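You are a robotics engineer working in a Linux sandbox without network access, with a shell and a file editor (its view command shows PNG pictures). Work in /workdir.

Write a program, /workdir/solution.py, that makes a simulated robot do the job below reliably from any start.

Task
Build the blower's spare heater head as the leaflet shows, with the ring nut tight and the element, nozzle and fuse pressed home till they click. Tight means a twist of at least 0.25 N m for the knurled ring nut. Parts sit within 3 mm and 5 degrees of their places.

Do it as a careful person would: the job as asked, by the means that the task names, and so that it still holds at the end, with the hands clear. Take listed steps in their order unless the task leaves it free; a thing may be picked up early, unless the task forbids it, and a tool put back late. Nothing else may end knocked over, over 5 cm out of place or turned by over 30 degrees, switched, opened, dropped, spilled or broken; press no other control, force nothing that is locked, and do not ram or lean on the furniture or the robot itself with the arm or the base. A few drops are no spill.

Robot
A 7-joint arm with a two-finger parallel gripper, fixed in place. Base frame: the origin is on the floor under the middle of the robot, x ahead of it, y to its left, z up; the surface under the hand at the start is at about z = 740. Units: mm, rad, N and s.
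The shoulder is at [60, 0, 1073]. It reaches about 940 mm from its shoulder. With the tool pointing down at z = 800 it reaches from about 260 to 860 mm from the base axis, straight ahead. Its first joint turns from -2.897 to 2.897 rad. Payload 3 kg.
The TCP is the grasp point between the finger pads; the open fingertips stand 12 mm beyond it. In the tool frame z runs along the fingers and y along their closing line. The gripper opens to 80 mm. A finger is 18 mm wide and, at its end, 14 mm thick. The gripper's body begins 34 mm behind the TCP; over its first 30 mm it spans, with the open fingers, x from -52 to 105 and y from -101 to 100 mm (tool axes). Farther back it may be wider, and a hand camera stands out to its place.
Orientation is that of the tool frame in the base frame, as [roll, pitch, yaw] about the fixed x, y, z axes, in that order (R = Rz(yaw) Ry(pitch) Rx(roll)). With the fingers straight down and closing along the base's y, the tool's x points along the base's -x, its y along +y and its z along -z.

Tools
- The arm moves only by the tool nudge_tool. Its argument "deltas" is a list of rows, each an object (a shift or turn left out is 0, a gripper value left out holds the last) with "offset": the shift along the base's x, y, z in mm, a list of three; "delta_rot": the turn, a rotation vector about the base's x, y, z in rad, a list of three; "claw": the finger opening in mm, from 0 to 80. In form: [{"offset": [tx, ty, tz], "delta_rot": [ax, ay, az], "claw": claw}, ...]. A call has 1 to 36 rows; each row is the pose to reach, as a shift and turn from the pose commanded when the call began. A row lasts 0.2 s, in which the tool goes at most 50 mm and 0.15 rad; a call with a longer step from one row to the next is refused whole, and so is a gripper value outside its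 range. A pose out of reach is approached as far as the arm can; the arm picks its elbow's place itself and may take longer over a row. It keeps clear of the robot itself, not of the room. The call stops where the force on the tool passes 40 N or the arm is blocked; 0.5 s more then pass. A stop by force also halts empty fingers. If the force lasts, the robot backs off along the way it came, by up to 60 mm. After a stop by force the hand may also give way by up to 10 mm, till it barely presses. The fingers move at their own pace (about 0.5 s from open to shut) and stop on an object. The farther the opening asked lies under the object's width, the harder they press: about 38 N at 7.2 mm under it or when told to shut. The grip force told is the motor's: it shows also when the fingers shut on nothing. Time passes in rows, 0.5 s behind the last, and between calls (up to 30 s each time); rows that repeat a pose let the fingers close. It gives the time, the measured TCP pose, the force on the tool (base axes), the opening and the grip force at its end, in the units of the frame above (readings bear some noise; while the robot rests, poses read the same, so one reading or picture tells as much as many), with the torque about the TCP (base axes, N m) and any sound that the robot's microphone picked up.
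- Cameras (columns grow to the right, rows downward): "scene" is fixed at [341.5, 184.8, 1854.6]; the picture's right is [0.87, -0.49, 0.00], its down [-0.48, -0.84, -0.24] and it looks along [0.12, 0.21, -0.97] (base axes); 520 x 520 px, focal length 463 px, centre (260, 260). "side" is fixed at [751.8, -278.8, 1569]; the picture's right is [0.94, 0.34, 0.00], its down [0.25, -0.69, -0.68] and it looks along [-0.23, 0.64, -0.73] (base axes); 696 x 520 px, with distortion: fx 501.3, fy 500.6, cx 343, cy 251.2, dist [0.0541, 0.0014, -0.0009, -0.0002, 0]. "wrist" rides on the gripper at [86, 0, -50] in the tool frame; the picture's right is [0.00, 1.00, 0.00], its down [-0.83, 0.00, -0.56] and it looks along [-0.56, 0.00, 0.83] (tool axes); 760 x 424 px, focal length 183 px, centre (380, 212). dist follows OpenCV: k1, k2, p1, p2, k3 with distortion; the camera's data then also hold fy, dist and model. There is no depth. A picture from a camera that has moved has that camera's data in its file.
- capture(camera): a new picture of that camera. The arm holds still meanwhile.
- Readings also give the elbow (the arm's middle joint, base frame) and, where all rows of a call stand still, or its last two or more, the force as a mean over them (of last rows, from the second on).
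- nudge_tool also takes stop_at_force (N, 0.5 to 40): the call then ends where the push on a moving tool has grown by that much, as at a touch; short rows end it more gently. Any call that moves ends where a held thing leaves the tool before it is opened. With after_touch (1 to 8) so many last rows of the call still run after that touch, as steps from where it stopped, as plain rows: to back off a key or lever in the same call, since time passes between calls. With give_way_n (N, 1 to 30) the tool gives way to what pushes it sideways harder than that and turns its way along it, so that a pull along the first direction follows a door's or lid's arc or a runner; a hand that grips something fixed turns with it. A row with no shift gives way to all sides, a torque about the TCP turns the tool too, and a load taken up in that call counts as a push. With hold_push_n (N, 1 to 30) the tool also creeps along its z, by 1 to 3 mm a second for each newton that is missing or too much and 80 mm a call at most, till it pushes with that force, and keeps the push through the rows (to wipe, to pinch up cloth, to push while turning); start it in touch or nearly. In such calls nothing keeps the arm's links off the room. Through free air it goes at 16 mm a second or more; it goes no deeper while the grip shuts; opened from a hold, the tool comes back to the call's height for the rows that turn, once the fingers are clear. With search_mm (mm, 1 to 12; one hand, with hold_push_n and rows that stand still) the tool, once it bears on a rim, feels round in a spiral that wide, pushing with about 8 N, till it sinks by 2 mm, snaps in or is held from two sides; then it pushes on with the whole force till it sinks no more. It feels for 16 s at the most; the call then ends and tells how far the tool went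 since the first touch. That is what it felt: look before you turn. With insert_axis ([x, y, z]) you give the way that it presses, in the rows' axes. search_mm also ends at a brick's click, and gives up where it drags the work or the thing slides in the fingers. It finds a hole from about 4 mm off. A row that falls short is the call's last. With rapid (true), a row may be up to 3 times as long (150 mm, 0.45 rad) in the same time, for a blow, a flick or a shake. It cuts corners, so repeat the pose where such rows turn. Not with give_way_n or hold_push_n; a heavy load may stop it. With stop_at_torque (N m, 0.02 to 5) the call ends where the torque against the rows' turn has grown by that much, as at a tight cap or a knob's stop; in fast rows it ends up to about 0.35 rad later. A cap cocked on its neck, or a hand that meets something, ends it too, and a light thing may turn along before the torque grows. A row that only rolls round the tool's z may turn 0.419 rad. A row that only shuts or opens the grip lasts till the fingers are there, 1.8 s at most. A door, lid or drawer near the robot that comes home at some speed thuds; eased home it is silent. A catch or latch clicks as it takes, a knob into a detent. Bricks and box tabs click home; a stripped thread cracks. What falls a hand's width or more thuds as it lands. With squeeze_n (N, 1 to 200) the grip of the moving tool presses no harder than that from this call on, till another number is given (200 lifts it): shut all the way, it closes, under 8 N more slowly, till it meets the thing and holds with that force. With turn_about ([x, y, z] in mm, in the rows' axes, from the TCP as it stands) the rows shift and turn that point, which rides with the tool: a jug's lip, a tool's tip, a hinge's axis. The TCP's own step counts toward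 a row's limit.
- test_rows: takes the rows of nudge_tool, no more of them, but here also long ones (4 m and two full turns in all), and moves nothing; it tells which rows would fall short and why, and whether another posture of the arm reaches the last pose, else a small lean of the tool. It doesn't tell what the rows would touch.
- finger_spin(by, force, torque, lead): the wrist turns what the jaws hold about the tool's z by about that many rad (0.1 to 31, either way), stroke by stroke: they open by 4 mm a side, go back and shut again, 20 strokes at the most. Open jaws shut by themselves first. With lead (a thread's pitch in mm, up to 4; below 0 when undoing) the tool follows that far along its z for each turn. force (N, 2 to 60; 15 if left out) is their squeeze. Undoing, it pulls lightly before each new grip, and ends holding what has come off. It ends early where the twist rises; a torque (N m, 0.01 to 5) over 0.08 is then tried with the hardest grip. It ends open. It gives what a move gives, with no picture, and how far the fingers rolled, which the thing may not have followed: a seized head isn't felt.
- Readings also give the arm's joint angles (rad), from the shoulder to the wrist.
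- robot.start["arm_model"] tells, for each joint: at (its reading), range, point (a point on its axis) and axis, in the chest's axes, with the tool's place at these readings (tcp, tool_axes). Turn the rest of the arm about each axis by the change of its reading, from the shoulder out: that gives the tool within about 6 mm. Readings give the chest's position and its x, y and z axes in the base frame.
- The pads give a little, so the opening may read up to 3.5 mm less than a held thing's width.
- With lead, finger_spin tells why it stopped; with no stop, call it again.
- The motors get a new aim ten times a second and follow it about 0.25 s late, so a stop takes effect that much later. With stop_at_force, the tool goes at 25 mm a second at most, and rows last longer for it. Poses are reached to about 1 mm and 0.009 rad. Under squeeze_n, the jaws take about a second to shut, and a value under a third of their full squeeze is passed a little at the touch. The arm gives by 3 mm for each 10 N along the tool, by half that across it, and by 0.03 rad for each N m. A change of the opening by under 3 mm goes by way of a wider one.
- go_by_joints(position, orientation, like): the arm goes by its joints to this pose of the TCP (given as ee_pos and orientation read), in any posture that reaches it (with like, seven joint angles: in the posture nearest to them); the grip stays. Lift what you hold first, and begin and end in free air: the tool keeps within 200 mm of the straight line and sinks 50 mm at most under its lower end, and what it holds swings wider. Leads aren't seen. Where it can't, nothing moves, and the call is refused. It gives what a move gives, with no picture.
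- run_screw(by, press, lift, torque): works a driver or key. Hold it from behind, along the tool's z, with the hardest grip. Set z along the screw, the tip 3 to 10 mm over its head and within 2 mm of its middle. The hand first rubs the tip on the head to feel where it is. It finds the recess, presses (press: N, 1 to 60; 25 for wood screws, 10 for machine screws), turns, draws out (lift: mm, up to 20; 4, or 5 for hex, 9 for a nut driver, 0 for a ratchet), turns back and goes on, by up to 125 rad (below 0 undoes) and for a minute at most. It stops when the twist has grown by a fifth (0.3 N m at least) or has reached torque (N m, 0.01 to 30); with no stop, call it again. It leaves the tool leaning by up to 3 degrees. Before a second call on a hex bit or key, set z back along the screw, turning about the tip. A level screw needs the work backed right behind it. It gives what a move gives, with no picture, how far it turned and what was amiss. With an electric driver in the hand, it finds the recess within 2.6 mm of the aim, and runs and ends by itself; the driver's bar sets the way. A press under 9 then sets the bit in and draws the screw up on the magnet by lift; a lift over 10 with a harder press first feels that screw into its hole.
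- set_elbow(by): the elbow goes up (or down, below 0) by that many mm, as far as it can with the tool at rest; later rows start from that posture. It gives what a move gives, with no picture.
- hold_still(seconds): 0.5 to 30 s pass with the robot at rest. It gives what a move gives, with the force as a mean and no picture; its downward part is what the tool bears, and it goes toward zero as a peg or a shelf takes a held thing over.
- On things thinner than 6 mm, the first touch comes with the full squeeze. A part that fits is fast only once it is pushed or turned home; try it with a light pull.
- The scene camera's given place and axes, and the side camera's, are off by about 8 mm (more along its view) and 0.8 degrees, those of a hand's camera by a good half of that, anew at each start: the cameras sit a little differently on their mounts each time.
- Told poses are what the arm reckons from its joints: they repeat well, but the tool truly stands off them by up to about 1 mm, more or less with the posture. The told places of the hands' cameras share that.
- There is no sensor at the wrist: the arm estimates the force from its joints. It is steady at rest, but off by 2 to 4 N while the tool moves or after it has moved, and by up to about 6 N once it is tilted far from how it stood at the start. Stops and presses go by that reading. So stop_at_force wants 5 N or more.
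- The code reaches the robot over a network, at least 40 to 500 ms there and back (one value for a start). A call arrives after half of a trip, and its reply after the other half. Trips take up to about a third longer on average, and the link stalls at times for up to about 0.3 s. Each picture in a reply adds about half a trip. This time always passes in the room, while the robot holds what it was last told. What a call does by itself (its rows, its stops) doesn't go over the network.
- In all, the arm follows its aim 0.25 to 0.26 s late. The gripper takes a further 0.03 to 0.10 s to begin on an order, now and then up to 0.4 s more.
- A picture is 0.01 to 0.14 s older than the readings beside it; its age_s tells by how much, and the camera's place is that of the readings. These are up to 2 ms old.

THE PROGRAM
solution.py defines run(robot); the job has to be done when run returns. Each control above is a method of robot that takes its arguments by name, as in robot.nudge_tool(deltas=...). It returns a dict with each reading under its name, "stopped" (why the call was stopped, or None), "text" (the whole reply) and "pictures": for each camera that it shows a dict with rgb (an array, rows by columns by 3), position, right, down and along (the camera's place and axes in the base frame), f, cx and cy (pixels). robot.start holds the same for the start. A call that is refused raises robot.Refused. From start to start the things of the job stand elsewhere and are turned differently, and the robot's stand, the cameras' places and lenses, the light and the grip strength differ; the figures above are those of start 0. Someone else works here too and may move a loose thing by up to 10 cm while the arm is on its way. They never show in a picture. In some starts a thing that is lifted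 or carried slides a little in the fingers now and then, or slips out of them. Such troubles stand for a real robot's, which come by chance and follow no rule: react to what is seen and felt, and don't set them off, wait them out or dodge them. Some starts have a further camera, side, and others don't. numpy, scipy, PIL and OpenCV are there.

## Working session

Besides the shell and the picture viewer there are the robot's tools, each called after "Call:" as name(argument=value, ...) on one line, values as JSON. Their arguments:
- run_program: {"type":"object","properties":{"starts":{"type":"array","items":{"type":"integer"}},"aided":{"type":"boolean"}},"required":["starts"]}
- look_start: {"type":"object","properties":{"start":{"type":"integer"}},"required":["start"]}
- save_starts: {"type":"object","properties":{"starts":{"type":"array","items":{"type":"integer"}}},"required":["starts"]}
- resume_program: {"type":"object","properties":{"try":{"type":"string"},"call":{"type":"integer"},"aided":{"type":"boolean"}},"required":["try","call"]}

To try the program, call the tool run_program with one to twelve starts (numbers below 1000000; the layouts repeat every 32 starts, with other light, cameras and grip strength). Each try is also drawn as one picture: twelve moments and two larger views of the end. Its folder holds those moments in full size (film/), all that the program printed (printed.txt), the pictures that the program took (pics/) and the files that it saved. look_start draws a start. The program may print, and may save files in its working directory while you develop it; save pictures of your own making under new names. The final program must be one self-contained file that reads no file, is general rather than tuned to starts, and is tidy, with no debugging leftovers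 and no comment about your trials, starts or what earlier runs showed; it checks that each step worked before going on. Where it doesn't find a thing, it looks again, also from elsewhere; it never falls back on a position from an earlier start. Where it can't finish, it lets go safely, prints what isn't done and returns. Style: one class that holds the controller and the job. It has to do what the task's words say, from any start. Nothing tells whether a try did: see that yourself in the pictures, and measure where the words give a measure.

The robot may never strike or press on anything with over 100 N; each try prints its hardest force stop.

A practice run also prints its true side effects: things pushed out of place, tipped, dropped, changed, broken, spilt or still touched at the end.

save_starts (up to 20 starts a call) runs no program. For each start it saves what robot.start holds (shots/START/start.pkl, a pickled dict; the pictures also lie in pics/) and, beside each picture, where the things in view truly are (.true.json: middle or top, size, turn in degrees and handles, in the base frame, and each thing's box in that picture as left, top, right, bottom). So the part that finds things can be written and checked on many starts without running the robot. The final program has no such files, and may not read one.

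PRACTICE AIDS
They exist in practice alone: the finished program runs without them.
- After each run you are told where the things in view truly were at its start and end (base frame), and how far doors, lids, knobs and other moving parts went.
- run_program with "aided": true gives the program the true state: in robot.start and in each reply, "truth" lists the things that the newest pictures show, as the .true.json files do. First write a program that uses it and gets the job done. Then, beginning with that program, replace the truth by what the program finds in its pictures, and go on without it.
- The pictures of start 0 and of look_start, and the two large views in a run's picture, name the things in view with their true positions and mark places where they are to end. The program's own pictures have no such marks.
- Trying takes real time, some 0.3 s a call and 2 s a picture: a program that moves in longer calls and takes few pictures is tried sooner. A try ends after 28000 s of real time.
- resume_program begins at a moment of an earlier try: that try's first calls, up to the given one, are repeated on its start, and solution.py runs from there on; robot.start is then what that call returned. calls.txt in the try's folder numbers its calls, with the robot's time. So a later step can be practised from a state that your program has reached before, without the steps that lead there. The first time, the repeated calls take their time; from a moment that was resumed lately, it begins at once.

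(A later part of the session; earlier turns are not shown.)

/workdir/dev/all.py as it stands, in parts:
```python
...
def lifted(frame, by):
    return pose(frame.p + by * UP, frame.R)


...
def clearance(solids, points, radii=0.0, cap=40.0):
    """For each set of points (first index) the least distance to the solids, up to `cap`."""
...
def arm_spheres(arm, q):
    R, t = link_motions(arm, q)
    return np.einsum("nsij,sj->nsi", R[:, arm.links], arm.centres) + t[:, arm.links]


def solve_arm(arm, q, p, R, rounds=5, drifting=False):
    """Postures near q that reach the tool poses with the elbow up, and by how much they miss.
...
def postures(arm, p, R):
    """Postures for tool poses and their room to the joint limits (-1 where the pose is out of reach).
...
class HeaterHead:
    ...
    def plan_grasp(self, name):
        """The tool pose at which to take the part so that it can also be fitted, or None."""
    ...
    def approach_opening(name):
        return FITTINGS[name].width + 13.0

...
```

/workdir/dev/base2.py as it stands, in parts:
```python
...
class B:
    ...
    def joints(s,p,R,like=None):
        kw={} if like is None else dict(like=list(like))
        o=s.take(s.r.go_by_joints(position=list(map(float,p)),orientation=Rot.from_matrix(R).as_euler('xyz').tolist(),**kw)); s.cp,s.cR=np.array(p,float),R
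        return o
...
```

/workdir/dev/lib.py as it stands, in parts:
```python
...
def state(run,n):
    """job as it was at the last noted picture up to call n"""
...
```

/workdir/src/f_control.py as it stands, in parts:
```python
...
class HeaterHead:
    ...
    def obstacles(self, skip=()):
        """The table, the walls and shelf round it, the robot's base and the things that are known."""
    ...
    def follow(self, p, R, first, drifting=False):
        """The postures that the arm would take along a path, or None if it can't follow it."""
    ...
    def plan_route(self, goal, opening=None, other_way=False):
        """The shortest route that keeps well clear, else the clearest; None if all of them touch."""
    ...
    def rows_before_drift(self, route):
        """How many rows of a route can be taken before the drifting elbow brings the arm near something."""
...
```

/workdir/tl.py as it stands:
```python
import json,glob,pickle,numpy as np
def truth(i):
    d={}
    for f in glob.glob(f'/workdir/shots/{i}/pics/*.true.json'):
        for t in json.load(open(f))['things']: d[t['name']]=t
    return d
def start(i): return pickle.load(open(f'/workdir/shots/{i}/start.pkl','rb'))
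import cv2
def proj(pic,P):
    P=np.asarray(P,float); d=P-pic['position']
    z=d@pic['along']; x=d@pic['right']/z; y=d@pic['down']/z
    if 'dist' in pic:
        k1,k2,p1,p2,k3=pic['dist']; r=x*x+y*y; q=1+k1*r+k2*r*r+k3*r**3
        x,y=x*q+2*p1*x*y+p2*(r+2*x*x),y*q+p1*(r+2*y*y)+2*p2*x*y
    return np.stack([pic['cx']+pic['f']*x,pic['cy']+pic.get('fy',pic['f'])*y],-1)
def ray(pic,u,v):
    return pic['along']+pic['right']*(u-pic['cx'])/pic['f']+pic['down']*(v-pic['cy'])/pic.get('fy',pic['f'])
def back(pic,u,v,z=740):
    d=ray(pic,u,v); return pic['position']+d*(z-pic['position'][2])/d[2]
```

Call:
run_program(starts=[166,167,168,169,170,171,172,173,174,175])

```text
start 166: the program ran to its end; ended at 791 s after 407 calls; force stops 0; side effects: none; picture: runs/053_start166/film.png
truly, at the start (base frame, mm): heater housing middle [604.0, 127.0, 778.0], turned -154.0 degrees; mica sleeve middle [569.0, 361.0, 785.0], turned 40.0 degrees; diffuser disc middle [529.0, 278.0, 746.0], turned -109.0 degrees; ribbed guard middle [791.0, 61.0, 800.0], turned -137.0 degrees; heating element middle [675.0, 450.0, 810.0], turned -99.0 degrees; knurled ring nut middle [605.0, -183.0, 759.0], turned -111.0 degrees; copper nozzle middle [803.0, -196.0, 766.0], turned -134.0 degrees; thermal fuse middle [684.0, 10.0, 760.0], turned -106.0 degrees; guard board middle [598.0, -152.0, 755.0], turned -90.0 degrees
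truly, at the end (base frame, mm): heater housing middle [603.0, 128.0, 778.0], turned -153.0 degrees; mica sleeve middle [612.0, 143.0, 849.0], turned 36.0 degrees; diffuser disc middle [612.0, 144.0, 902.0], turned -114.0 degrees; ribbed guard middle [613.0, 144.0, 876.0], turned -140.0 degrees; heating element middle [612.0, 144.0, 853.0], turned -153.0 degrees; knurled ring nut middle [612.0, 144.0, 814.0], turned -117.0 degrees; copper nozzle middle [613.0, 144.0, 947.0], turned -138.0 degrees; thermal fuse middle [557.0, 116.0, 791.0], turned -139.0 degrees; guard board middle [598.0, -152.0, 755.0], turned -90.0 degrees
The heater head is built.
790 s

start 167: the program ran to its end; ended at 820 s after 442 calls; force stops 0; side effects: none; picture: runs/053_start167/film.png
truly, at the start (base frame, mm): heater housing middle [639.0, -158.0, 778.0], turned -6.0 degrees; mica sleeve middle [456.0, 208.0, 757.0], turned 117.0 degrees; diffuser disc middle [565.0, 252.0, 755.0], turned -16.0 degrees; ribbed guard middle [687.0, -454.0, 809.0], turned 140.0 degrees; heating element middle [676.0, 205.0, 810.0], turned -61.0 degrees; knurled ring nut middle [484.0, -357.0, 750.0], turned -113.0 degrees; copper nozzle middle [581.0, -600.0, 775.0], turned 146.0 degrees; thermal fuse middle [764.0, -202.0, 760.0], turned -168.0 degrees; element board middle [612.0, 226.0, 757.0], turned -61.0 degrees
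truly, at the end (base frame, mm): heater housing middle [638.0, -159.0, 778.0], turned -7.0 degrees; mica sleeve middle [622.0, -167.0, 849.0], turned 128.0 degrees; diffuser disc middle [622.0, -167.0, 902.0], turned -22.0 degrees; ribbed guard middle [622.0, -166.0, 876.0], turned 148.0 degrees; heating element middle [622.0, -167.0, 853.0], turned -7.0 degrees; knurled ring nut middle [622.0, -167.0, 814.0], turned -132.0 degrees; copper nozzle middle [622.0, -166.0, 947.0], turned 138.0 degrees; thermal fuse middle [683.0, -175.0, 791.0], turned -130.0 degrees; guard board middle [603.0, -529.0, 755.0], turned -88.0 degrees; element board middle [612.0, 226.0, 757.0], turned -61.0 degrees; heater leaflet middle [915.0, 32.0, 873.0], turned -85.0 degrees
Looking for the nut.
The heater head is built.
820 s

start 168: the program ran to its end; ended at 847 s after 430 calls; force stops 0; side effects: none; picture: runs/053_start168/film.png
truly, at the start (base frame, mm): heater housing middle [668.0, -2.0, 778.0], turned -126.0 degrees; mica sleeve middle [479.0, 282.0, 785.0], turned -99.0 degrees; diffuser disc middle [448.0, 216.0, 746.0], turned -123.0 degrees; ribbed guard middle [479.0, -199.0, 800.0], turned 18.0 degrees; heating element middle [665.0, 186.0, 810.0], turned -98.0 degrees; knurled ring nut middle [451.0, -512.0, 750.0], turned 72.0 degrees; copper nozzle middle [772.0, -270.0, 766.0], turned -80.0 degrees; thermal fuse middle [682.0, -169.0, 760.0], turned 24.0 degrees; element board middle [628.0, 242.0, 757.0], turned -98.0 degrees
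truly, at the end (base frame, mm): heater housing middle [670.0, 0.0, 778.0], turned -127.0 degrees; mica sleeve middle [671.0, 17.0, 849.0], turned -105.0 degrees; diffuser disc middle [671.0, 17.0, 902.0], turned -129.0 degrees; ribbed guard middle [671.0, 18.0, 876.0], turned 27.0 degrees; heating element middle [671.0, 18.0, 853.0], turned -127.0 degrees; knurled ring nut middle [671.0, 18.0, 814.0], turned 50.0 degrees; copper nozzle middle [672.0, 18.0, 948.0], turned -67.0 degrees; thermal fuse middle [633.0, -32.0, 791.0], turned 96.0 degrees; element board middle [628.0, 242.0, 757.0], turned -98.0 degrees; heater leaflet middle [929.0, 195.0, 873.0], turned -90.0 degrees
The heater head is built.
847 s

start 169: the program ran to its end; ended at 846 s after 460 calls; force stops 0; side effects: none; picture: runs/053_start169/film.png
truly, at the start (base frame, mm): heater housing middle [542.0, 527.0, 778.0], turned 85.0 degrees; mica sleeve middle [392.0, 713.0, 785.0], turned 146.0 degrees; diffuser disc middle [346.0, 465.0, 746.0], turned -43.0 degrees; ribbed guard middle [531.0, 319.0, 800.0], turned 127.0 degrees; heating element middle [282.0, 647.0, 810.0], turned -42.0 degrees; knurled ring nut middle [830.0, 167.0, 759.0], turned 112.0 degrees; copper nozzle middle [702.0, 365.0, 766.0], turned 175.0 degrees; thermal fuse middle [453.0, 337.0, 760.0], turned -117.0 degrees; element board middle [215.0, 647.0, 757.0], turned -42.0 degrees
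truly, at the end (base frame, mm): heater housing middle [513.0, 495.0, 778.0], turned 78.0 degrees; mica sleeve middle [520.0, 479.0, 849.0], turned 145.0 degrees; diffuser disc middle [520.0, 479.0, 902.0], turned -40.0 degrees; ribbed guard middle [520.0, 479.0, 876.0], turned 130.0 degrees; heating element middle [520.0, 478.0, 853.0], turned -103.0 degrees; knurled ring nut middle [520.0, 478.0, 814.0], turned 93.0 degrees; copper nozzle middle [520.0, 479.0, 947.0], turned 177.0 degrees; thermal fuse middle [533.0, 539.0, 791.0], turned -115.0 degrees; element board middle [215.0, 647.0, 757.0], turned -42.0 degrees; guard board middle [742.0, 174.0, 755.0], turned -45.0 degrees
The heater head is built.
846 s

start 170: the program ran to its end; ended at 807 s after 407 calls; force stops 0; side effects: none; picture: runs/053_start170/film.png
truly, at the start (base frame, mm): heater housing middle [568.0, -18.0, 778.0], turned -99.0 degrees; mica sleeve middle [648.0, 432.0, 785.0], turned -140.0 degrees; diffuser disc middle [691.0, -99.0, 746.0], turned -127.0 degrees; ribbed guard middle [500.0, -191.0, 800.0], turned -78.0 degrees; heating element middle [646.0, 171.0, 810.0], turned -117.0 degrees; knurled ring nut middle [354.0, -366.0, 750.0], turned 174.0 degrees; copper nozzle middle [648.0, -178.0, 766.0], turned 24.0 degrees; thermal fuse middle [639.0, -554.0, 760.0], turned 177.0 degrees; guard board middle [615.0, -399.0, 755.0], turned -85.0 degrees
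truly, at the end (base frame, mm): heater housing middle [567.0, -17.0, 778.0], turned -99.0 degrees; mica sleeve middle [560.0, -1.0, 849.0], turned -150.0 degrees; diffuser disc middle [560.0, -1.0, 902.0], turned -123.0 degrees; ribbed guard middle [560.0, -2.0, 876.0], turned -71.0 degrees; heating element middle [560.0, -1.0, 853.0], turned -99.0 degrees; knurled ring nut middle [560.0, -1.0, 814.0], turned 173.0 degrees; copper nozzle middle [560.0, -2.0, 947.0], turned 34.0 degrees; thermal fuse middle [550.0, -62.0, 791.0], turned 64.0 degrees; element board middle [629.0, 236.0, 757.0], turned -117.0 degrees; guard board middle [615.0, -399.0, 755.0], turned -85.0 degrees
The heater head is built.
806 s

start 171: the program ran to its end; ended at 869 s after 447 calls; force stops 0; side effects: none; picture: runs/053_start171/film.png
truly, at the start (base frame, mm): heater housing middle [597.0, -67.0, 778.0], turned 128.0 degrees; mica sleeve middle [700.0, 111.0, 785.0], turned 6.0 degrees; diffuser disc middle [454.0, -4.0, 746.0], turned 16.0 degrees; ribbed guard middle [421.0, -267.0, 800.0], turned 6.0 degrees; heating element middle [605.0, 257.0, 810.0], turned -65.0 degrees; knurled ring nut middle [508.0, -447.0, 757.0], turned -31.0 degrees; copper nozzle middle [595.0, -249.0, 766.0], turned 106.0 degrees; thermal fuse middle [478.0, -209.0, 760.0], turned 174.0 degrees; guard board middle [616.0, -416.0, 755.0], turned -97.0 degrees
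truly, at the end (base frame, mm): heater housing middle [596.0, -67.0, 778.0], turned 128.0 degrees; mica sleeve middle [613.0, -72.0, 849.0], turned 1.0 degrees; diffuser disc middle [613.0, -72.0, 902.0], turned 21.0 degrees; ribbed guard middle [614.0, -72.0, 876.0], turned 15.0 degrees; knurled ring nut middle [614.0, -72.0, 814.0], turned -40.0 degrees; copper nozzle middle [614.0, -72.0, 947.0], turned 114.0 degrees; thermal fuse middle [575.0, -24.0, 791.0], turned 14.0 degrees; element board middle [543.0, 284.0, 757.0], turned -65.0 degrees; guard board middle [616.0, -416.0, 755.0], turned -97.0 degrees
Something has come loose: pressing the element home again.
The fuse has slipped out of the fingers.
Looking for the fuse.
The heater head is built.
868 s

start 172: the program ran to its end; ended at 732 s after 402 calls; force stops 0; side effects: none; picture: runs/053_start172/film.png
truly, at the start (base frame, mm): heater housing middle [653.0, 228.0, 778.0], turned 146.0 degrees; mica sleeve middle [507.0, 426.0, 785.0], turned 97.0 degrees; diffuser disc middle [509.0, 365.0, 746.0], turned 134.0 degrees; ribbed guard middle [418.0, 20.0, 800.0], turned -88.0 degrees; heating element middle [640.0, 515.0, 810.0], turned -99.0 degrees; knurled ring nut middle [495.0, 68.0, 750.0], turned 110.0 degrees; copper nozzle middle [831.0, -269.0, 766.0], turned 113.0 degrees; thermal fuse middle [511.0, -145.0, 769.0], turned 52.0 degrees; element board middle [604.0, 572.0, 757.0], turned -99.0 degrees
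truly, at the end (base frame, mm): heater housing middle [653.0, 228.0, 778.0], turned 146.0 degrees; mica sleeve middle [670.0, 228.0, 849.0], turned 92.0 degrees; diffuser disc middle [671.0, 228.0, 902.0], turned 132.0 degrees; ribbed guard middle [671.0, 228.0, 876.0], turned -91.0 degrees; heating element middle [671.0, 228.0, 853.0], turned -34.0 degrees; knurled ring nut middle [671.0, 228.0, 814.0], turned 91.0 degrees; copper nozzle middle [671.0, 228.0, 947.0], turned 113.0 degrees; thermal fuse middle [620.0, 263.0, 791.0], turned 154.0 degrees; heater leaflet middle [901.0, 394.0, 873.0], turned -91.0 degrees; guard board middle [598.0, -152.0, 755.0], turned -90.0 degrees; element board middle [604.0, 572.0, 757.0], turned -99.0 degrees
The heater head is built.
732 s

start 173: the program ran to its end; ended at 806 s after 448 calls; force stops 1, the hardest at 164 N; side effects: none; picture: runs/053_start173/film.png
truly, at the start (base frame, mm): heater housing middle [668.0, 178.0, 778.0], turned 1.0 degrees; mica sleeve middle [460.0, 463.0, 785.0], turned -105.0 degrees; diffuser disc middle [586.0, 426.0, 752.0], turned 7.0 degrees; ribbed guard middle [525.0, 53.0, 800.0], turned 173.0 degrees; heating element middle [654.0, 480.0, 810.0], turned -91.0 degrees; knurled ring nut middle [733.0, -114.0, 750.0], turned 85.0 degrees; copper nozzle middle [748.0, -270.0, 766.0], turned 14.0 degrees; thermal fuse middle [737.0, 14.0, 760.0], turned 34.0 degrees
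truly, at the end (base frame, mm): heater housing middle [707.0, 168.0, 778.0], turned -19.0 degrees; mica sleeve middle [690.0, 164.0, 849.0], turned -125.0 degrees; diffuser disc middle [690.0, 164.0, 902.0], turned -20.0 degrees; ribbed guard middle [690.0, 164.0, 876.0], turned 153.0 degrees; heating element middle [690.0, 164.0, 853.0], turned 161.0 degrees; knurled ring nut middle [690.0, 164.0, 814.0], turned 50.0 degrees; copper nozzle middle [691.0, 164.0, 948.0], turned 5.0 degrees; thermal fuse middle [737.0, 14.0, 760.0], turned 34.0 degrees; heater leaflet middle [906.0, 410.0, 873.0], turned -83.0 degrees; guard board middle [592.0, -170.0, 755.0], turned -88.0 degrees
Looking for the disc.
Something has come loose: pressing the nozzle home again.
Something has come loose: pressing the nozzle home again.
Stopped because a part has come loose and can't be pressed home again. Not done: fuse, last check.
806 s

start 174: the program ran to its end; ended at 1061 s after 531 calls; force stops 0; side effects: none; picture: runs/053_start174/film.png
truly, at the start (base frame, mm): heater housing middle [465.0, 84.0, 778.0], turned 40.0 degrees; mica sleeve middle [676.0, 35.0, 785.0], turned -148.0 degrees; diffuser disc middle [694.0, 222.0, 746.0], turned -22.0 degrees; ribbed guard middle [418.0, -218.0, 800.0], turned 139.0 degrees; heating element middle [661.0, 366.0, 810.0], turned -97.0 degrees; knurled ring nut middle [568.0, -387.0, 759.0], turned -68.0 degrees; copper nozzle middle [722.0, -458.0, 766.0], turned 36.0 degrees; thermal fuse middle [707.0, -62.0, 760.0], turned 103.0 degrees; guard board middle [606.0, -290.0, 755.0], turned -86.0 degrees
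truly, at the end (base frame, mm): heater housing middle [465.0, 84.0, 778.0], turned 40.0 degrees; mica sleeve middle [460.0, 67.0, 849.0], turned -152.0 degrees; diffuser disc middle [459.0, 66.0, 902.0], turned -27.0 degrees; ribbed guard middle [460.0, 67.0, 876.0], turned -80.0 degrees; heating element middle [459.0, 66.0, 853.0], turned -140.0 degrees; knurled ring nut middle [459.0, 66.0, 814.0], turned -74.0 degrees; copper nozzle middle [460.0, 67.0, 947.0], turned 41.0 degrees; thermal fuse middle [507.0, 106.0, 791.0], turned 106.0 degrees; element board middle [622.0, 421.0, 757.0], turned -97.0 degrees
Something has come loose: pressing the element home again.
The guard has slipped out of the fingers.
Looking for the guard.
Looking for the guard.
The nozzle has slid in the fingers.
The heater head is built.
1061 s

start 175: the program ran to its end; ended at 784 s after 437 calls; force stops 0; side effects: none; picture: runs/053_start175/film.png
truly, at the start (base frame, mm): heater housing middle [538.0, -66.0, 778.0], turned 104.0 degrees; mica sleeve middle [574.0, 187.0, 785.0], turned 42.0 degrees; diffuser disc middle [555.0, 95.0, 746.0], turned -131.0 degrees; ribbed guard middle [718.0, -22.0, 800.0], turned 0.0 degrees; heating element middle [609.0, 306.0, 810.0], turned -90.0 degrees; knurled ring nut middle [497.0, -334.0, 757.0], turned -69.0 degrees; copper nozzle middle [588.0, -376.0, 775.0], turned -103.0 degrees; thermal fuse middle [790.0, -301.0, 760.0], turned 137.0 degrees; element board middle [564.0, 356.0, 757.0], turned -90.0 degrees
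truly, at the end (base frame, mm): heater housing middle [538.0, -66.0, 778.0], turned 104.0 degrees; mica sleeve middle [551.0, -78.0, 849.0], turned 41.0 degrees; diffuser disc middle [551.0, -78.0, 902.0], turned -132.0 degrees; ribbed guard middle [551.0, -78.0, 876.0], turned -1.0 degrees; heating element middle [551.0, -79.0, 853.0], turned -76.0 degrees; knurled ring nut middle [551.0, -79.0, 814.0], turned -82.0 degrees; copper nozzle middle [551.0, -78.0, 947.0], turned -111.0 degrees; thermal fuse middle [536.0, -18.0, 791.0], turned 135.0 degrees; guard board middle [598.0, -352.0, 755.0], turned -90.0 degrees
The nozzle has slipped out of the fingers.
Looking for the nozzle.
The heater head is built.
784 s
```

```bash
cd /workdir && grep -n "" runs/053_start173/log.txt | tail -75 | cut -c1-260
```

```text
162: 310  580.7 stroke True lag [-0.2  0.2  0.2] c1
163:   >> 311 581.5 ['out of reach, approached as far as the arm can: row 1']
164:   >> 312 582.5 ['out of reach, approached as far as the arm can: row 1']
165: 312  582.5 raise_elbow 0.23 -> q[-0.18  1.09  0.23  1.27  0.8   1.71  0.71]
166: 316  591.6 stroke True lag [-0.2  0.1 -0. ] c1
167:   >> 317 592.5 ['out of reach, approached as far as the arm can: row 1']
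168:   >> 318 593.4 ['out of reach, approached as far as the arm can: row 1']
169: 318  593.4 raise_elbow 0.25 -> q[-0.2   1.1   0.25  1.27  0.78  1.7   0.72]
170: 322  602.5 stroke True lag [-0.1  0.   0.2] c1
171: 331  612.2 wrench True 56.5 56.5 55.8 55.8 55.8 55.8 55.8 76.0 76.0 N27 ft -0.37 -0.09 -0.12 0.26 0.58 0.57 0.68 lag 0.00 0.00 -0.09 0.37 0.67 0.84 0.77
172: 341  622.9 wrench True 56.9 56.9 56.2 55.8 55.8 55.8 55.8 55.8 76.0 76.0 N27 ft -0.08 -0.11 -0.19 0.33 0.33 0.57 0.90 0.85 lag 0.00 0.00 -0.09 0.26 0.38 0.79 0.82 0.75
173: 344  626.9 confirm True guard [653.7 168.1 876.7] y0.5 t0.0 d[-0.42 -0.55 -0.01] sup 0.71/147 
174: 345  629.4 swing_joints True q[-0.06  0.83  0.03  1.38  0.97  1.87  0.77]
175: 350  646.6 swing_joints True q[ 0.19  0.33  0.    2.37 -1.47  0.3  -1.08]
176: 352  647.7 inspect housing [668.6 178.1 777.9] y-0.3 t0.0 sup 0.56 
177: 352  647.7 height_of nut 63.6
178: 352  647.7 tighten done
179: 357  662.6 swing_joints True q[-0.38  0.95 -0.01  1.21  0.01  0.99  0.09]
180: 359  663.7 inspect nozzle [ 748.2 -269.4  765.9] y1.5 t0.0 sup 0.66 
181: 361  668.9 swing_joints True q[-0.38  0.9   0.01  1.34 -0.01  0.9  -0.92]
182: 363  670.0 confirm True nozzle [ 748.1 -269.3  765.9] y1.5 t0.0 d[-0.09  0.01  0.  ] sup 0.66/91 
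183: 369  679.8 measure_grip None w45.0 [-0.27  0.   21.42] ax-0.23 -> [ 0.11  0.   21.47] ax-0.31 near 0.69/30 best 0.72 n8  nozzle [ 747.8 -269.6  824.8] y1.5 t0.2 
184: 369  679.8 take nozzle True c0.0 w45.0 q[-0.39  0.91  0.02  1.34 -0.01  0.9  -0.92]
185: 372  686.0 measure_grip None w45.0 [ 0.11  0.   21.47] ax-0.31 -> [ 0.3  -0.01 21.34] ax-0.35 near 0.68/30 best 0.70 n8  nozzle [653.5 167.9 994.7] y-0.2 t0.1 
186: 372  686.0 confirm True housing [668.7 178.3 777.9] y-0.2 t0.0 d[ 0.13  0.2  -0.  ] sup 0.54/95 
187: 372  686.0 confirm True guard [653.5 168.3 876.4] y-0.2 t0.0 d[-0.15 -0.07 -0.  ] sup 0.55/126 
188: 372  686.0 line_up [653.51 168.3  739.93] q[ 0.1   0.29  0.19  1.91 -0.06  0.94 -0.21]
189: 374  689.7 sink True to 207.0 foot [ -0.    -0.01 206.93] off [0.15 0.06] lag [ 0.1  0.  -0.1] c1
190: 375  691.3 sink True to 202.9 foot [  0.2   -0.01 202.93] off [0.35 0.06] lag [ 0.3  0.  -0.1] c1
191: 376  693.1 sink True to 198.9 foot [ -0.     0.19 198.83] off [0.15 0.26] lag [ 0.3  0.3 -0.2] c1
192: 377  694.9 sink True to 194.8 foot [ -0.     0.29 195.03] off [0.15 0.36] lag [0.3 0.4 0. ] c1
193: 378  696.3 sink True to 192.5 foot [ -0.54  -0.23 192.93] off [-0.39 -0.17] lag [-0.1  0.1  0.5] c1
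194: 378  696.3 feed True
195:   >> 393 711.2 ['heard: snap']
196: 394  712.1 press True z 942.3 foot [ -0.47  -0.09 181.03] c2
197: 399  716.8 confirm True housing [669.3 178.5 777.9] y-0.1 t0.0 d[ 0.61  0.18 -0.  ] sup 0.54/95 
198: 399  716.8 confirm True nozzle [653.6 168.3 947. ] y-0.2 t0.0 d[-0.03 -0.07  0.03] sup 0.70/93 
199: 399  716.8 insert nozzle True c2
200: 404  732.0 swing_joints True q[ 0.01  0.67  0.04  1.75 -0.04  0.72 -2.35]
201: 406  733.1 inspect fuse [736.8  13.9 759.9] y0.0 t0.0 sup 0.61 
202:   >> 408 741.1 ['out of reach, approached as far as the arm can: row 1', 'the forearm leant on something, up to 128 N', 'stopped: the force on the tool passed its limit at 164 N (the readings are from after the stop); the commanded pose is now the measure
203:   >> 409 742.3 ['out of reach, approached as far as the arm can: row 1', 'the forearm leant on something, up to 9 N', 'heard: pop']
204: 409  742.3 raise_elbow -1.02 -> q[ 0.59  0.9  -0.35  1.83  1.28 -0.41 -3.56]
205: 409  742.3 travel FAILED [736.81  13.86 835.85] gap 9.8 q[ 0.59  0.9  -0.35  1.83  1.28 -0.41 -3.56]
206: 409  742.3 take fuse False c0.4 w29.2 q[ 0.59  0.9  -0.35  1.83  1.28 -0.41 -3.56]
207:   >> 410 744.2 ['out of reach, approached as far as the arm can: row 1', 'the forearm leant on something, up to 19 N']
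208:   >> 411 745.1 ['out of reach, approached as far as the arm can: row 1', 'the forearm leant on something, up to 12 N']
209: 411  745.1 raise_elbow -0.35 -> q[ 0.56  0.89 -0.31  1.85  1.2  -0.42 -3.51]
210: 411  745.1 change_posture False q[ 0.56  0.89 -0.31  1.85  1.2  -0.42 -3.51]
211:   >> 412 747.3 ['the forearm leant on something, up to 15 N', "stopped in row 1: the force on the tool changed by as much as was asked; the commanded pose now lies on the row's line, as far along as the tool got"]
212:   >> 413 748.3 ['out of reach, approached as far as the arm can: row 1', 'the forearm leant on something, up to 12 N']
213:   >> 414 749.2 ['out of reach, approached as far as the arm can: row 1']
214: 414  749.2 raise_elbow -0.31 -> q[ 0.54  0.89 -0.3   1.85  1.18 -0.42 -3.5 ]
215: 414  749.2 back_out True [736.66  13.88 835.88] q[ 0.54  0.89 -0.3   1.85  1.18 -0.42 -3.5 ]
216: 414  749.2 change_posture False q[ 0.54  0.89 -0.3   1.85  1.18 -0.42 -3.5 ]
217: 414  749.2 travel FAILED [723.07  31.66 828.43] gap 114.6 q[ 0.54  0.89 -0.3   1.85  1.18 -0.42 -3.5 ]
218:   >> 415 751.3 ['out of reach, approached as far as the arm can: row 1', 'the forearm leant on something, up to 17 N']
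219:   >> 416 752.2 ['out of reach, approached as far as the arm can: row 1', 'the forearm leant on something, up to 11 N']
220: 416  752.2 raise_elbow -0.30 -> q[ 0.55  0.89 -0.31  1.85  1.19 -0.42 -3.5 ]
221: 416  752.2 change_posture False q[ 0.55  0.89 -0.31  1.85  1.19 -0.42 -3.5 ]
222:   >> 417 760.7 ['the forearm leant on something, up to 5 N']
223:   >> 418 761.6 ['out of reach, approached as far as the arm can: row 1']
224:   >> 419 762.5 ['out of reach, approached as far as the arm can: row 1']
225: 419  762.5 raise_elbow -0.52 -> q[ 0.59  0.47 -0.52  2.41  0.68 -0.47 -3.15]
226: 419  762.5 back_out True [647.   -76.37 924.28] q[ 0.59  0.47 -0.52  2.41  0.68 -0.47 -3.15]
227: 421  768.1 swing_joints True q[ 0.01  0.69  0.02  1.63  0.27  0.94 -2.18]
228: 425  776.5 swing_joints True q[ 0.02  0.76 -0.01  1.58  0.01  0.8   0.09]
229: 427  777.6 inspect fuse [736.7  14.  760.1] y0.0 t0.0 sup 0.60 
230: 429  783.6 swing_joints True q[ 0.22  0.33  0.02  1.73 -0.01  1.08 -0.81]
231: 431  784.7 confirm False housing [669.3 178.5 777.9] y-0.1 t0.0 d[0. 0. 0.] sup 0.21/153 
232: 431  784.7 poke nozzle c1
233: 434  787.1 confirm None housing [669.3 178.5 777.9] y-0.1 t0.0 d[0. 0. 0.] sup 0.22/153 
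234: 445  800.9 press False z 979.6 foot None c1
235: 446  803.7 poke nozzle c1
236:END ['element', 'sleeve', 'disc', 'guard', 'nut', 'tightening', 'nozzle']
```

View /workdir/runs/053_start173/film.png

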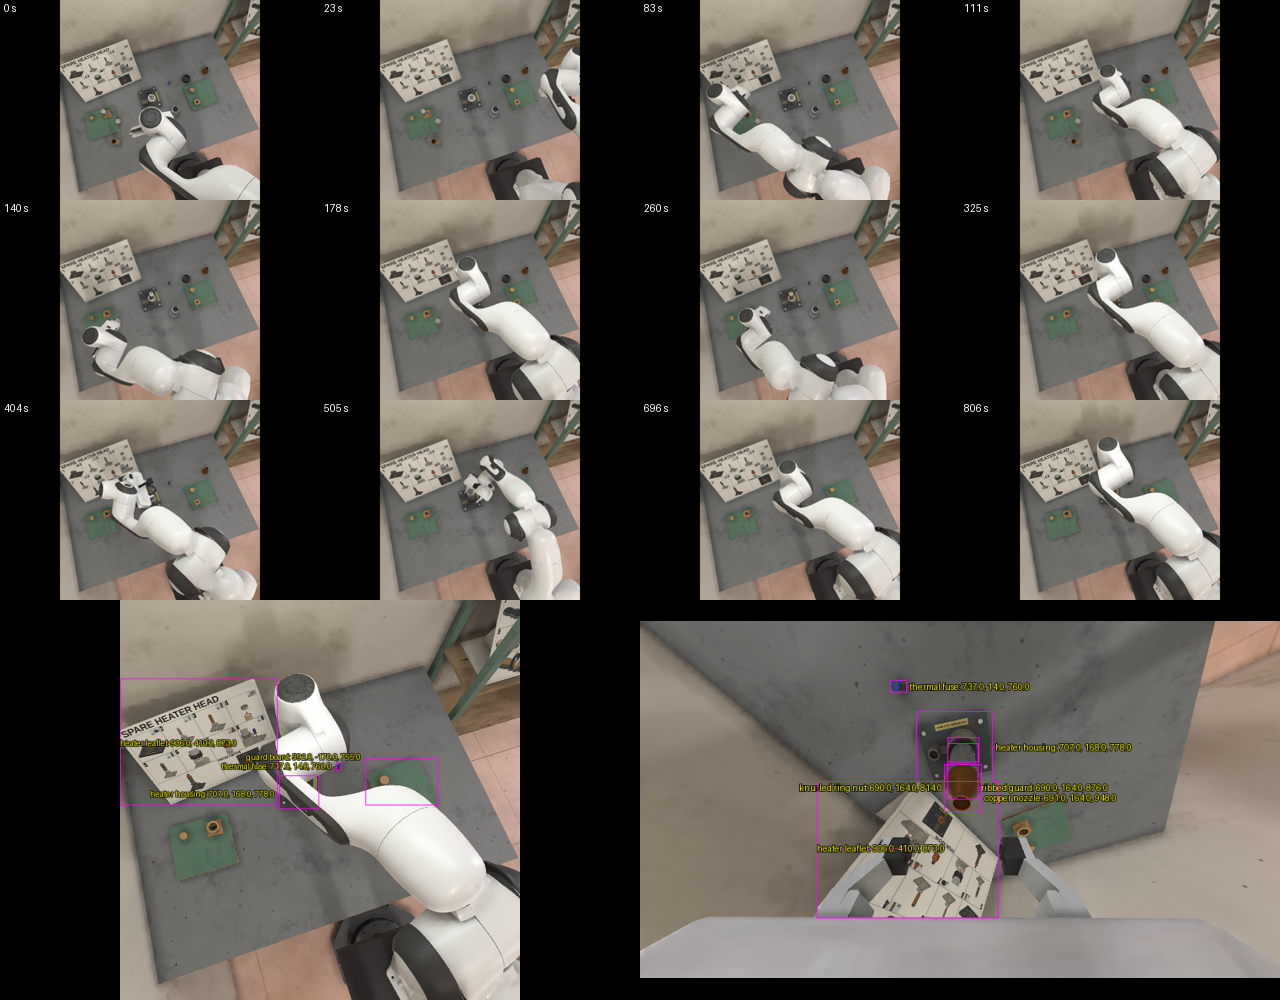

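```bash
cd /workdir && sed -n '202p' runs/053_start173/log.txt; sed -n '404,412p' runs/053_start173/calls.txt; cat dev/hooks.py | head -70; cat > dev/t67.py <<'E'
exec(open('/workdir/dev/lib.py').read())
job=state('053_start173',406); job.joints=np.array([0.01,0.67,0.04,1.75,-0.04,0.72,-2.35])
job.joints=solve_arm(job.arm,job.joints[None],job.tool.p[None],job.tool.R[None],5,True)[0][0]
print(job.joints, job.fitted, job.things.keys())
g=job.plan_grasp('fuse'); goal=lifted(g.tool,60); print(g.cost,goal.p,goal.R[:,2],postures(job.arm,goal.p[None],goal.R[None]))
op=job.approach_opening('fuse')
r=job.plan_route(goal,op); print(r and len(r))
if r is None: r=job.plan_route(goal,op,True); print('other',r and len(r))
print('before drift',job.rows_before_drift(r))
p,R=np.array([a.p for a in r]),np.array([a.R for a in r])
A=job.follow(p,R,job.joints); B=job.follow(p,R,job.joints,True)
ca=clearance(job.obstacles(),arm_spheres(job.arm,A),job.arm.radii)
cb=None if B is None else clearance(job.obstacles(),arm_spheres(job.arm,B),job.arm.radii)
for k in range(len(r)): print(k,p[k].round(),A[k],ca[k].round(),'|',None if B is None else (B[k],cb[k].round()))
E
python3 dev/t67.py
```

```text
   >> 408 741.1 ['out of reach, approached as far as the arm can: row 1', 'the forearm leant on something, up to 128 N', 'stopped: the force on the tool passed its limit at 164 N (the readings are from after the stop); the commanded pose is now the measured one']
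404 732.0 s go_by_joints
405 733.1 s hold_still
406 733.2 s capture
407 738.4 s nudge_tool
408 741.1 s set_elbow
409 742.3 s set_elbow
410 744.2 s set_elbow
411 745.1 s set_elbow
412 747.3 s nudge_tool


# ---- development hooks
import pickle, time
np.set_printoptions(precision=2, suppress=True, linewidth=170)
STD=('clock','ee_pos','orientation','wrist_force','ft_torque','width','gripper_force','joint angles','elbow','joints allow','chest ','mean force','stops so far','hardest press','taken')
def log(*a):
    with open('log.txt','a') as f: print(*a,file=f)
class Spy:
    def __init__(s,r):
        s.r=r; s.start=r.start; s.Refused=r.Refused; s.truth={}; s.shots=[]; s.last=r.start; s.see(r.start); s.n=0; s.widths=[]; s.grip_n=0; s.truth0=dict(s.truth)
    def see(s,o):
        for t in o.get('truth',[]) or []: s.truth[t['name']]=t
    def __getattr__(s,name):
        f=getattr(s.r,name)
        def call(**kw):
            try: o=f(**kw)
            except s.Refused as e: log('   >>',s.n,'REFUSED',name,str(e)[:500]); raise
            s.see(o); s.n+=1
            if 'ee_pos' in o: s.last=o; s.widths.append(o['width']); s.grip_n=max(s.grip_n,o['gripper_force'])
            ex=[l[:150] for l in o.get('text','').split('\n') if l and not l.startswith(STD)]
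            if ex: log('   >>',s.n,s.last.get('clock'),ex)
            if name=='capture':
                s.shots.append(dict(cam=kw['camera'],pic=o['pictures'][kw['camera']],ee_pos=s.last['ee_pos'],orientation=s.last['orientation'],width=s.last['width'],truth=dict(s.truth),n=s.n,clock=s.last.get('clock')))
            return o
        return call
    def save(s,**more):
        pickle.dump(dict(start={k:v for k,v in s.start.items()},shots=s.shots,truth=s.truth,truth0=s.truth0,**more),open('shots.pkl','wb'))
[ 0.01  0.67  0.04  1.75 -0.04  0.72 -2.35] ['element', 'sleeve', 'disc', 'guard', 'nut', 'nozzle'] dict_keys(['leaflet', 'element board', 'guard board', 'housing', 'fuse', 'element', 'sleeve', 'disc', 'guard', 'nut', 'nozzle'])
0.3636713314255322 [736.81  13.86 835.85] [ 0.66 -0.38 -0.64] (array([[ 0.09,  0.63, -0.06,  1.89, -1.92,  0.42, -0.78]]), array([0.94]))
13
before drift 13
0 [722.  32. 829.] [ 0.02  0.67  0.03  1.76 -0.03  0.72 -2.35] 22.0 | (array([ 0.01,  0.67,  0.04,  1.76, -0.04,  0.72, -2.35]), np.float64(22.0))
1 [722.  32. 829.] [ 0.02  0.67  0.03  1.76 -0.03  0.72 -2.35] 22.0 | (array([ 0.01,  0.67,  0.04,  1.76, -0.04,  0.72, -2.35]), np.float64(22.0))
2 [730.  23. 832.] [ 0.01  0.68  0.03  1.72 -0.03  0.74 -2.47] 27.0 | (array([-0.02,  0.68,  0.06,  1.72, -0.05,  0.74, -2.45]), np.float64(29.0))
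3 [737.  14. 836.] [-0.01  0.69  0.04  1.69 -0.03  0.76 -2.58] 34.0 | (array([-0.05,  0.69,  0.08,  1.69, -0.07,  0.76, -2.56]), np.float64(36.0))
4 [737.  14. 836.] [-0.01  0.69  0.03  1.69 -0.03  0.76 -2.58] 34.0 | (array([-0.05,  0.69,  0.08,  1.69, -0.07,  0.76, -2.56]), np.float64(36.0))
5 [737.  14. 836.] [ 0.03  0.65 -0.    1.79 -0.11  0.6  -2.5 ] 26.0 | (array([ 0.01,  0.65,  0.02,  1.79, -0.14,  0.6 , -2.48]), np.float64(27.0))
6 [737.  14. 836.] [ 0.07  0.63 -0.05  1.87 -0.25  0.44 -2.37] 31.0 | (array([ 0.08,  0.63, -0.06,  1.87, -0.23,  0.44, -2.38]), np.float64(30.0))
7 [737.  14. 836.] [ 0.13  0.63 -0.12  1.92 -0.44  0.3  -2.18] 40.0 | (array([ 0.19,  0.63, -0.18,  1.93, -0.34,  0.29, -2.24]), np.float64(40.0))
8 [737.  14. 836.] [ 0.21  0.63 -0.23  1.95 -0.71  0.2  -1.89] 40.0 | (array([ 0.36,  0.66, -0.37,  1.98, -0.46,  0.15, -2.07]), np.float64(40.0))
9 [737.  14. 836.] [ 0.32  0.66 -0.38  1.93 -1.08  0.13 -1.49] 35.0 | (array([ 0.57,  0.73, -0.61,  2.01, -0.55,  0.01, -1.88]), np.float64(35.0))
10 [737.  14. 836.] [ 0.42  0.69 -0.48  1.88 -1.51  0.13 -1.02] 25.0 | (array([ 0.79,  0.87, -0.85,  2.03, -0.55, -0.14, -1.71]), np.float64(25.0))
11 [737.  14. 836.] [ 0.44  0.69 -0.47  1.86 -1.85  0.24 -0.67] 19.0 | (array([ 0.96,  1.06, -1.03,  2.06, -0.47, -0.25, -1.6 ]), np.float64(19.0))
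12 [737.  14. 836.] [ 0.37  0.67 -0.39  1.87 -1.86  0.28 -0.69] 19.0 | (array([ 0.96,  1.06, -1.03,  2.06, -0.47, -0.25, -1.6 ]), np.float64(19.0))
```

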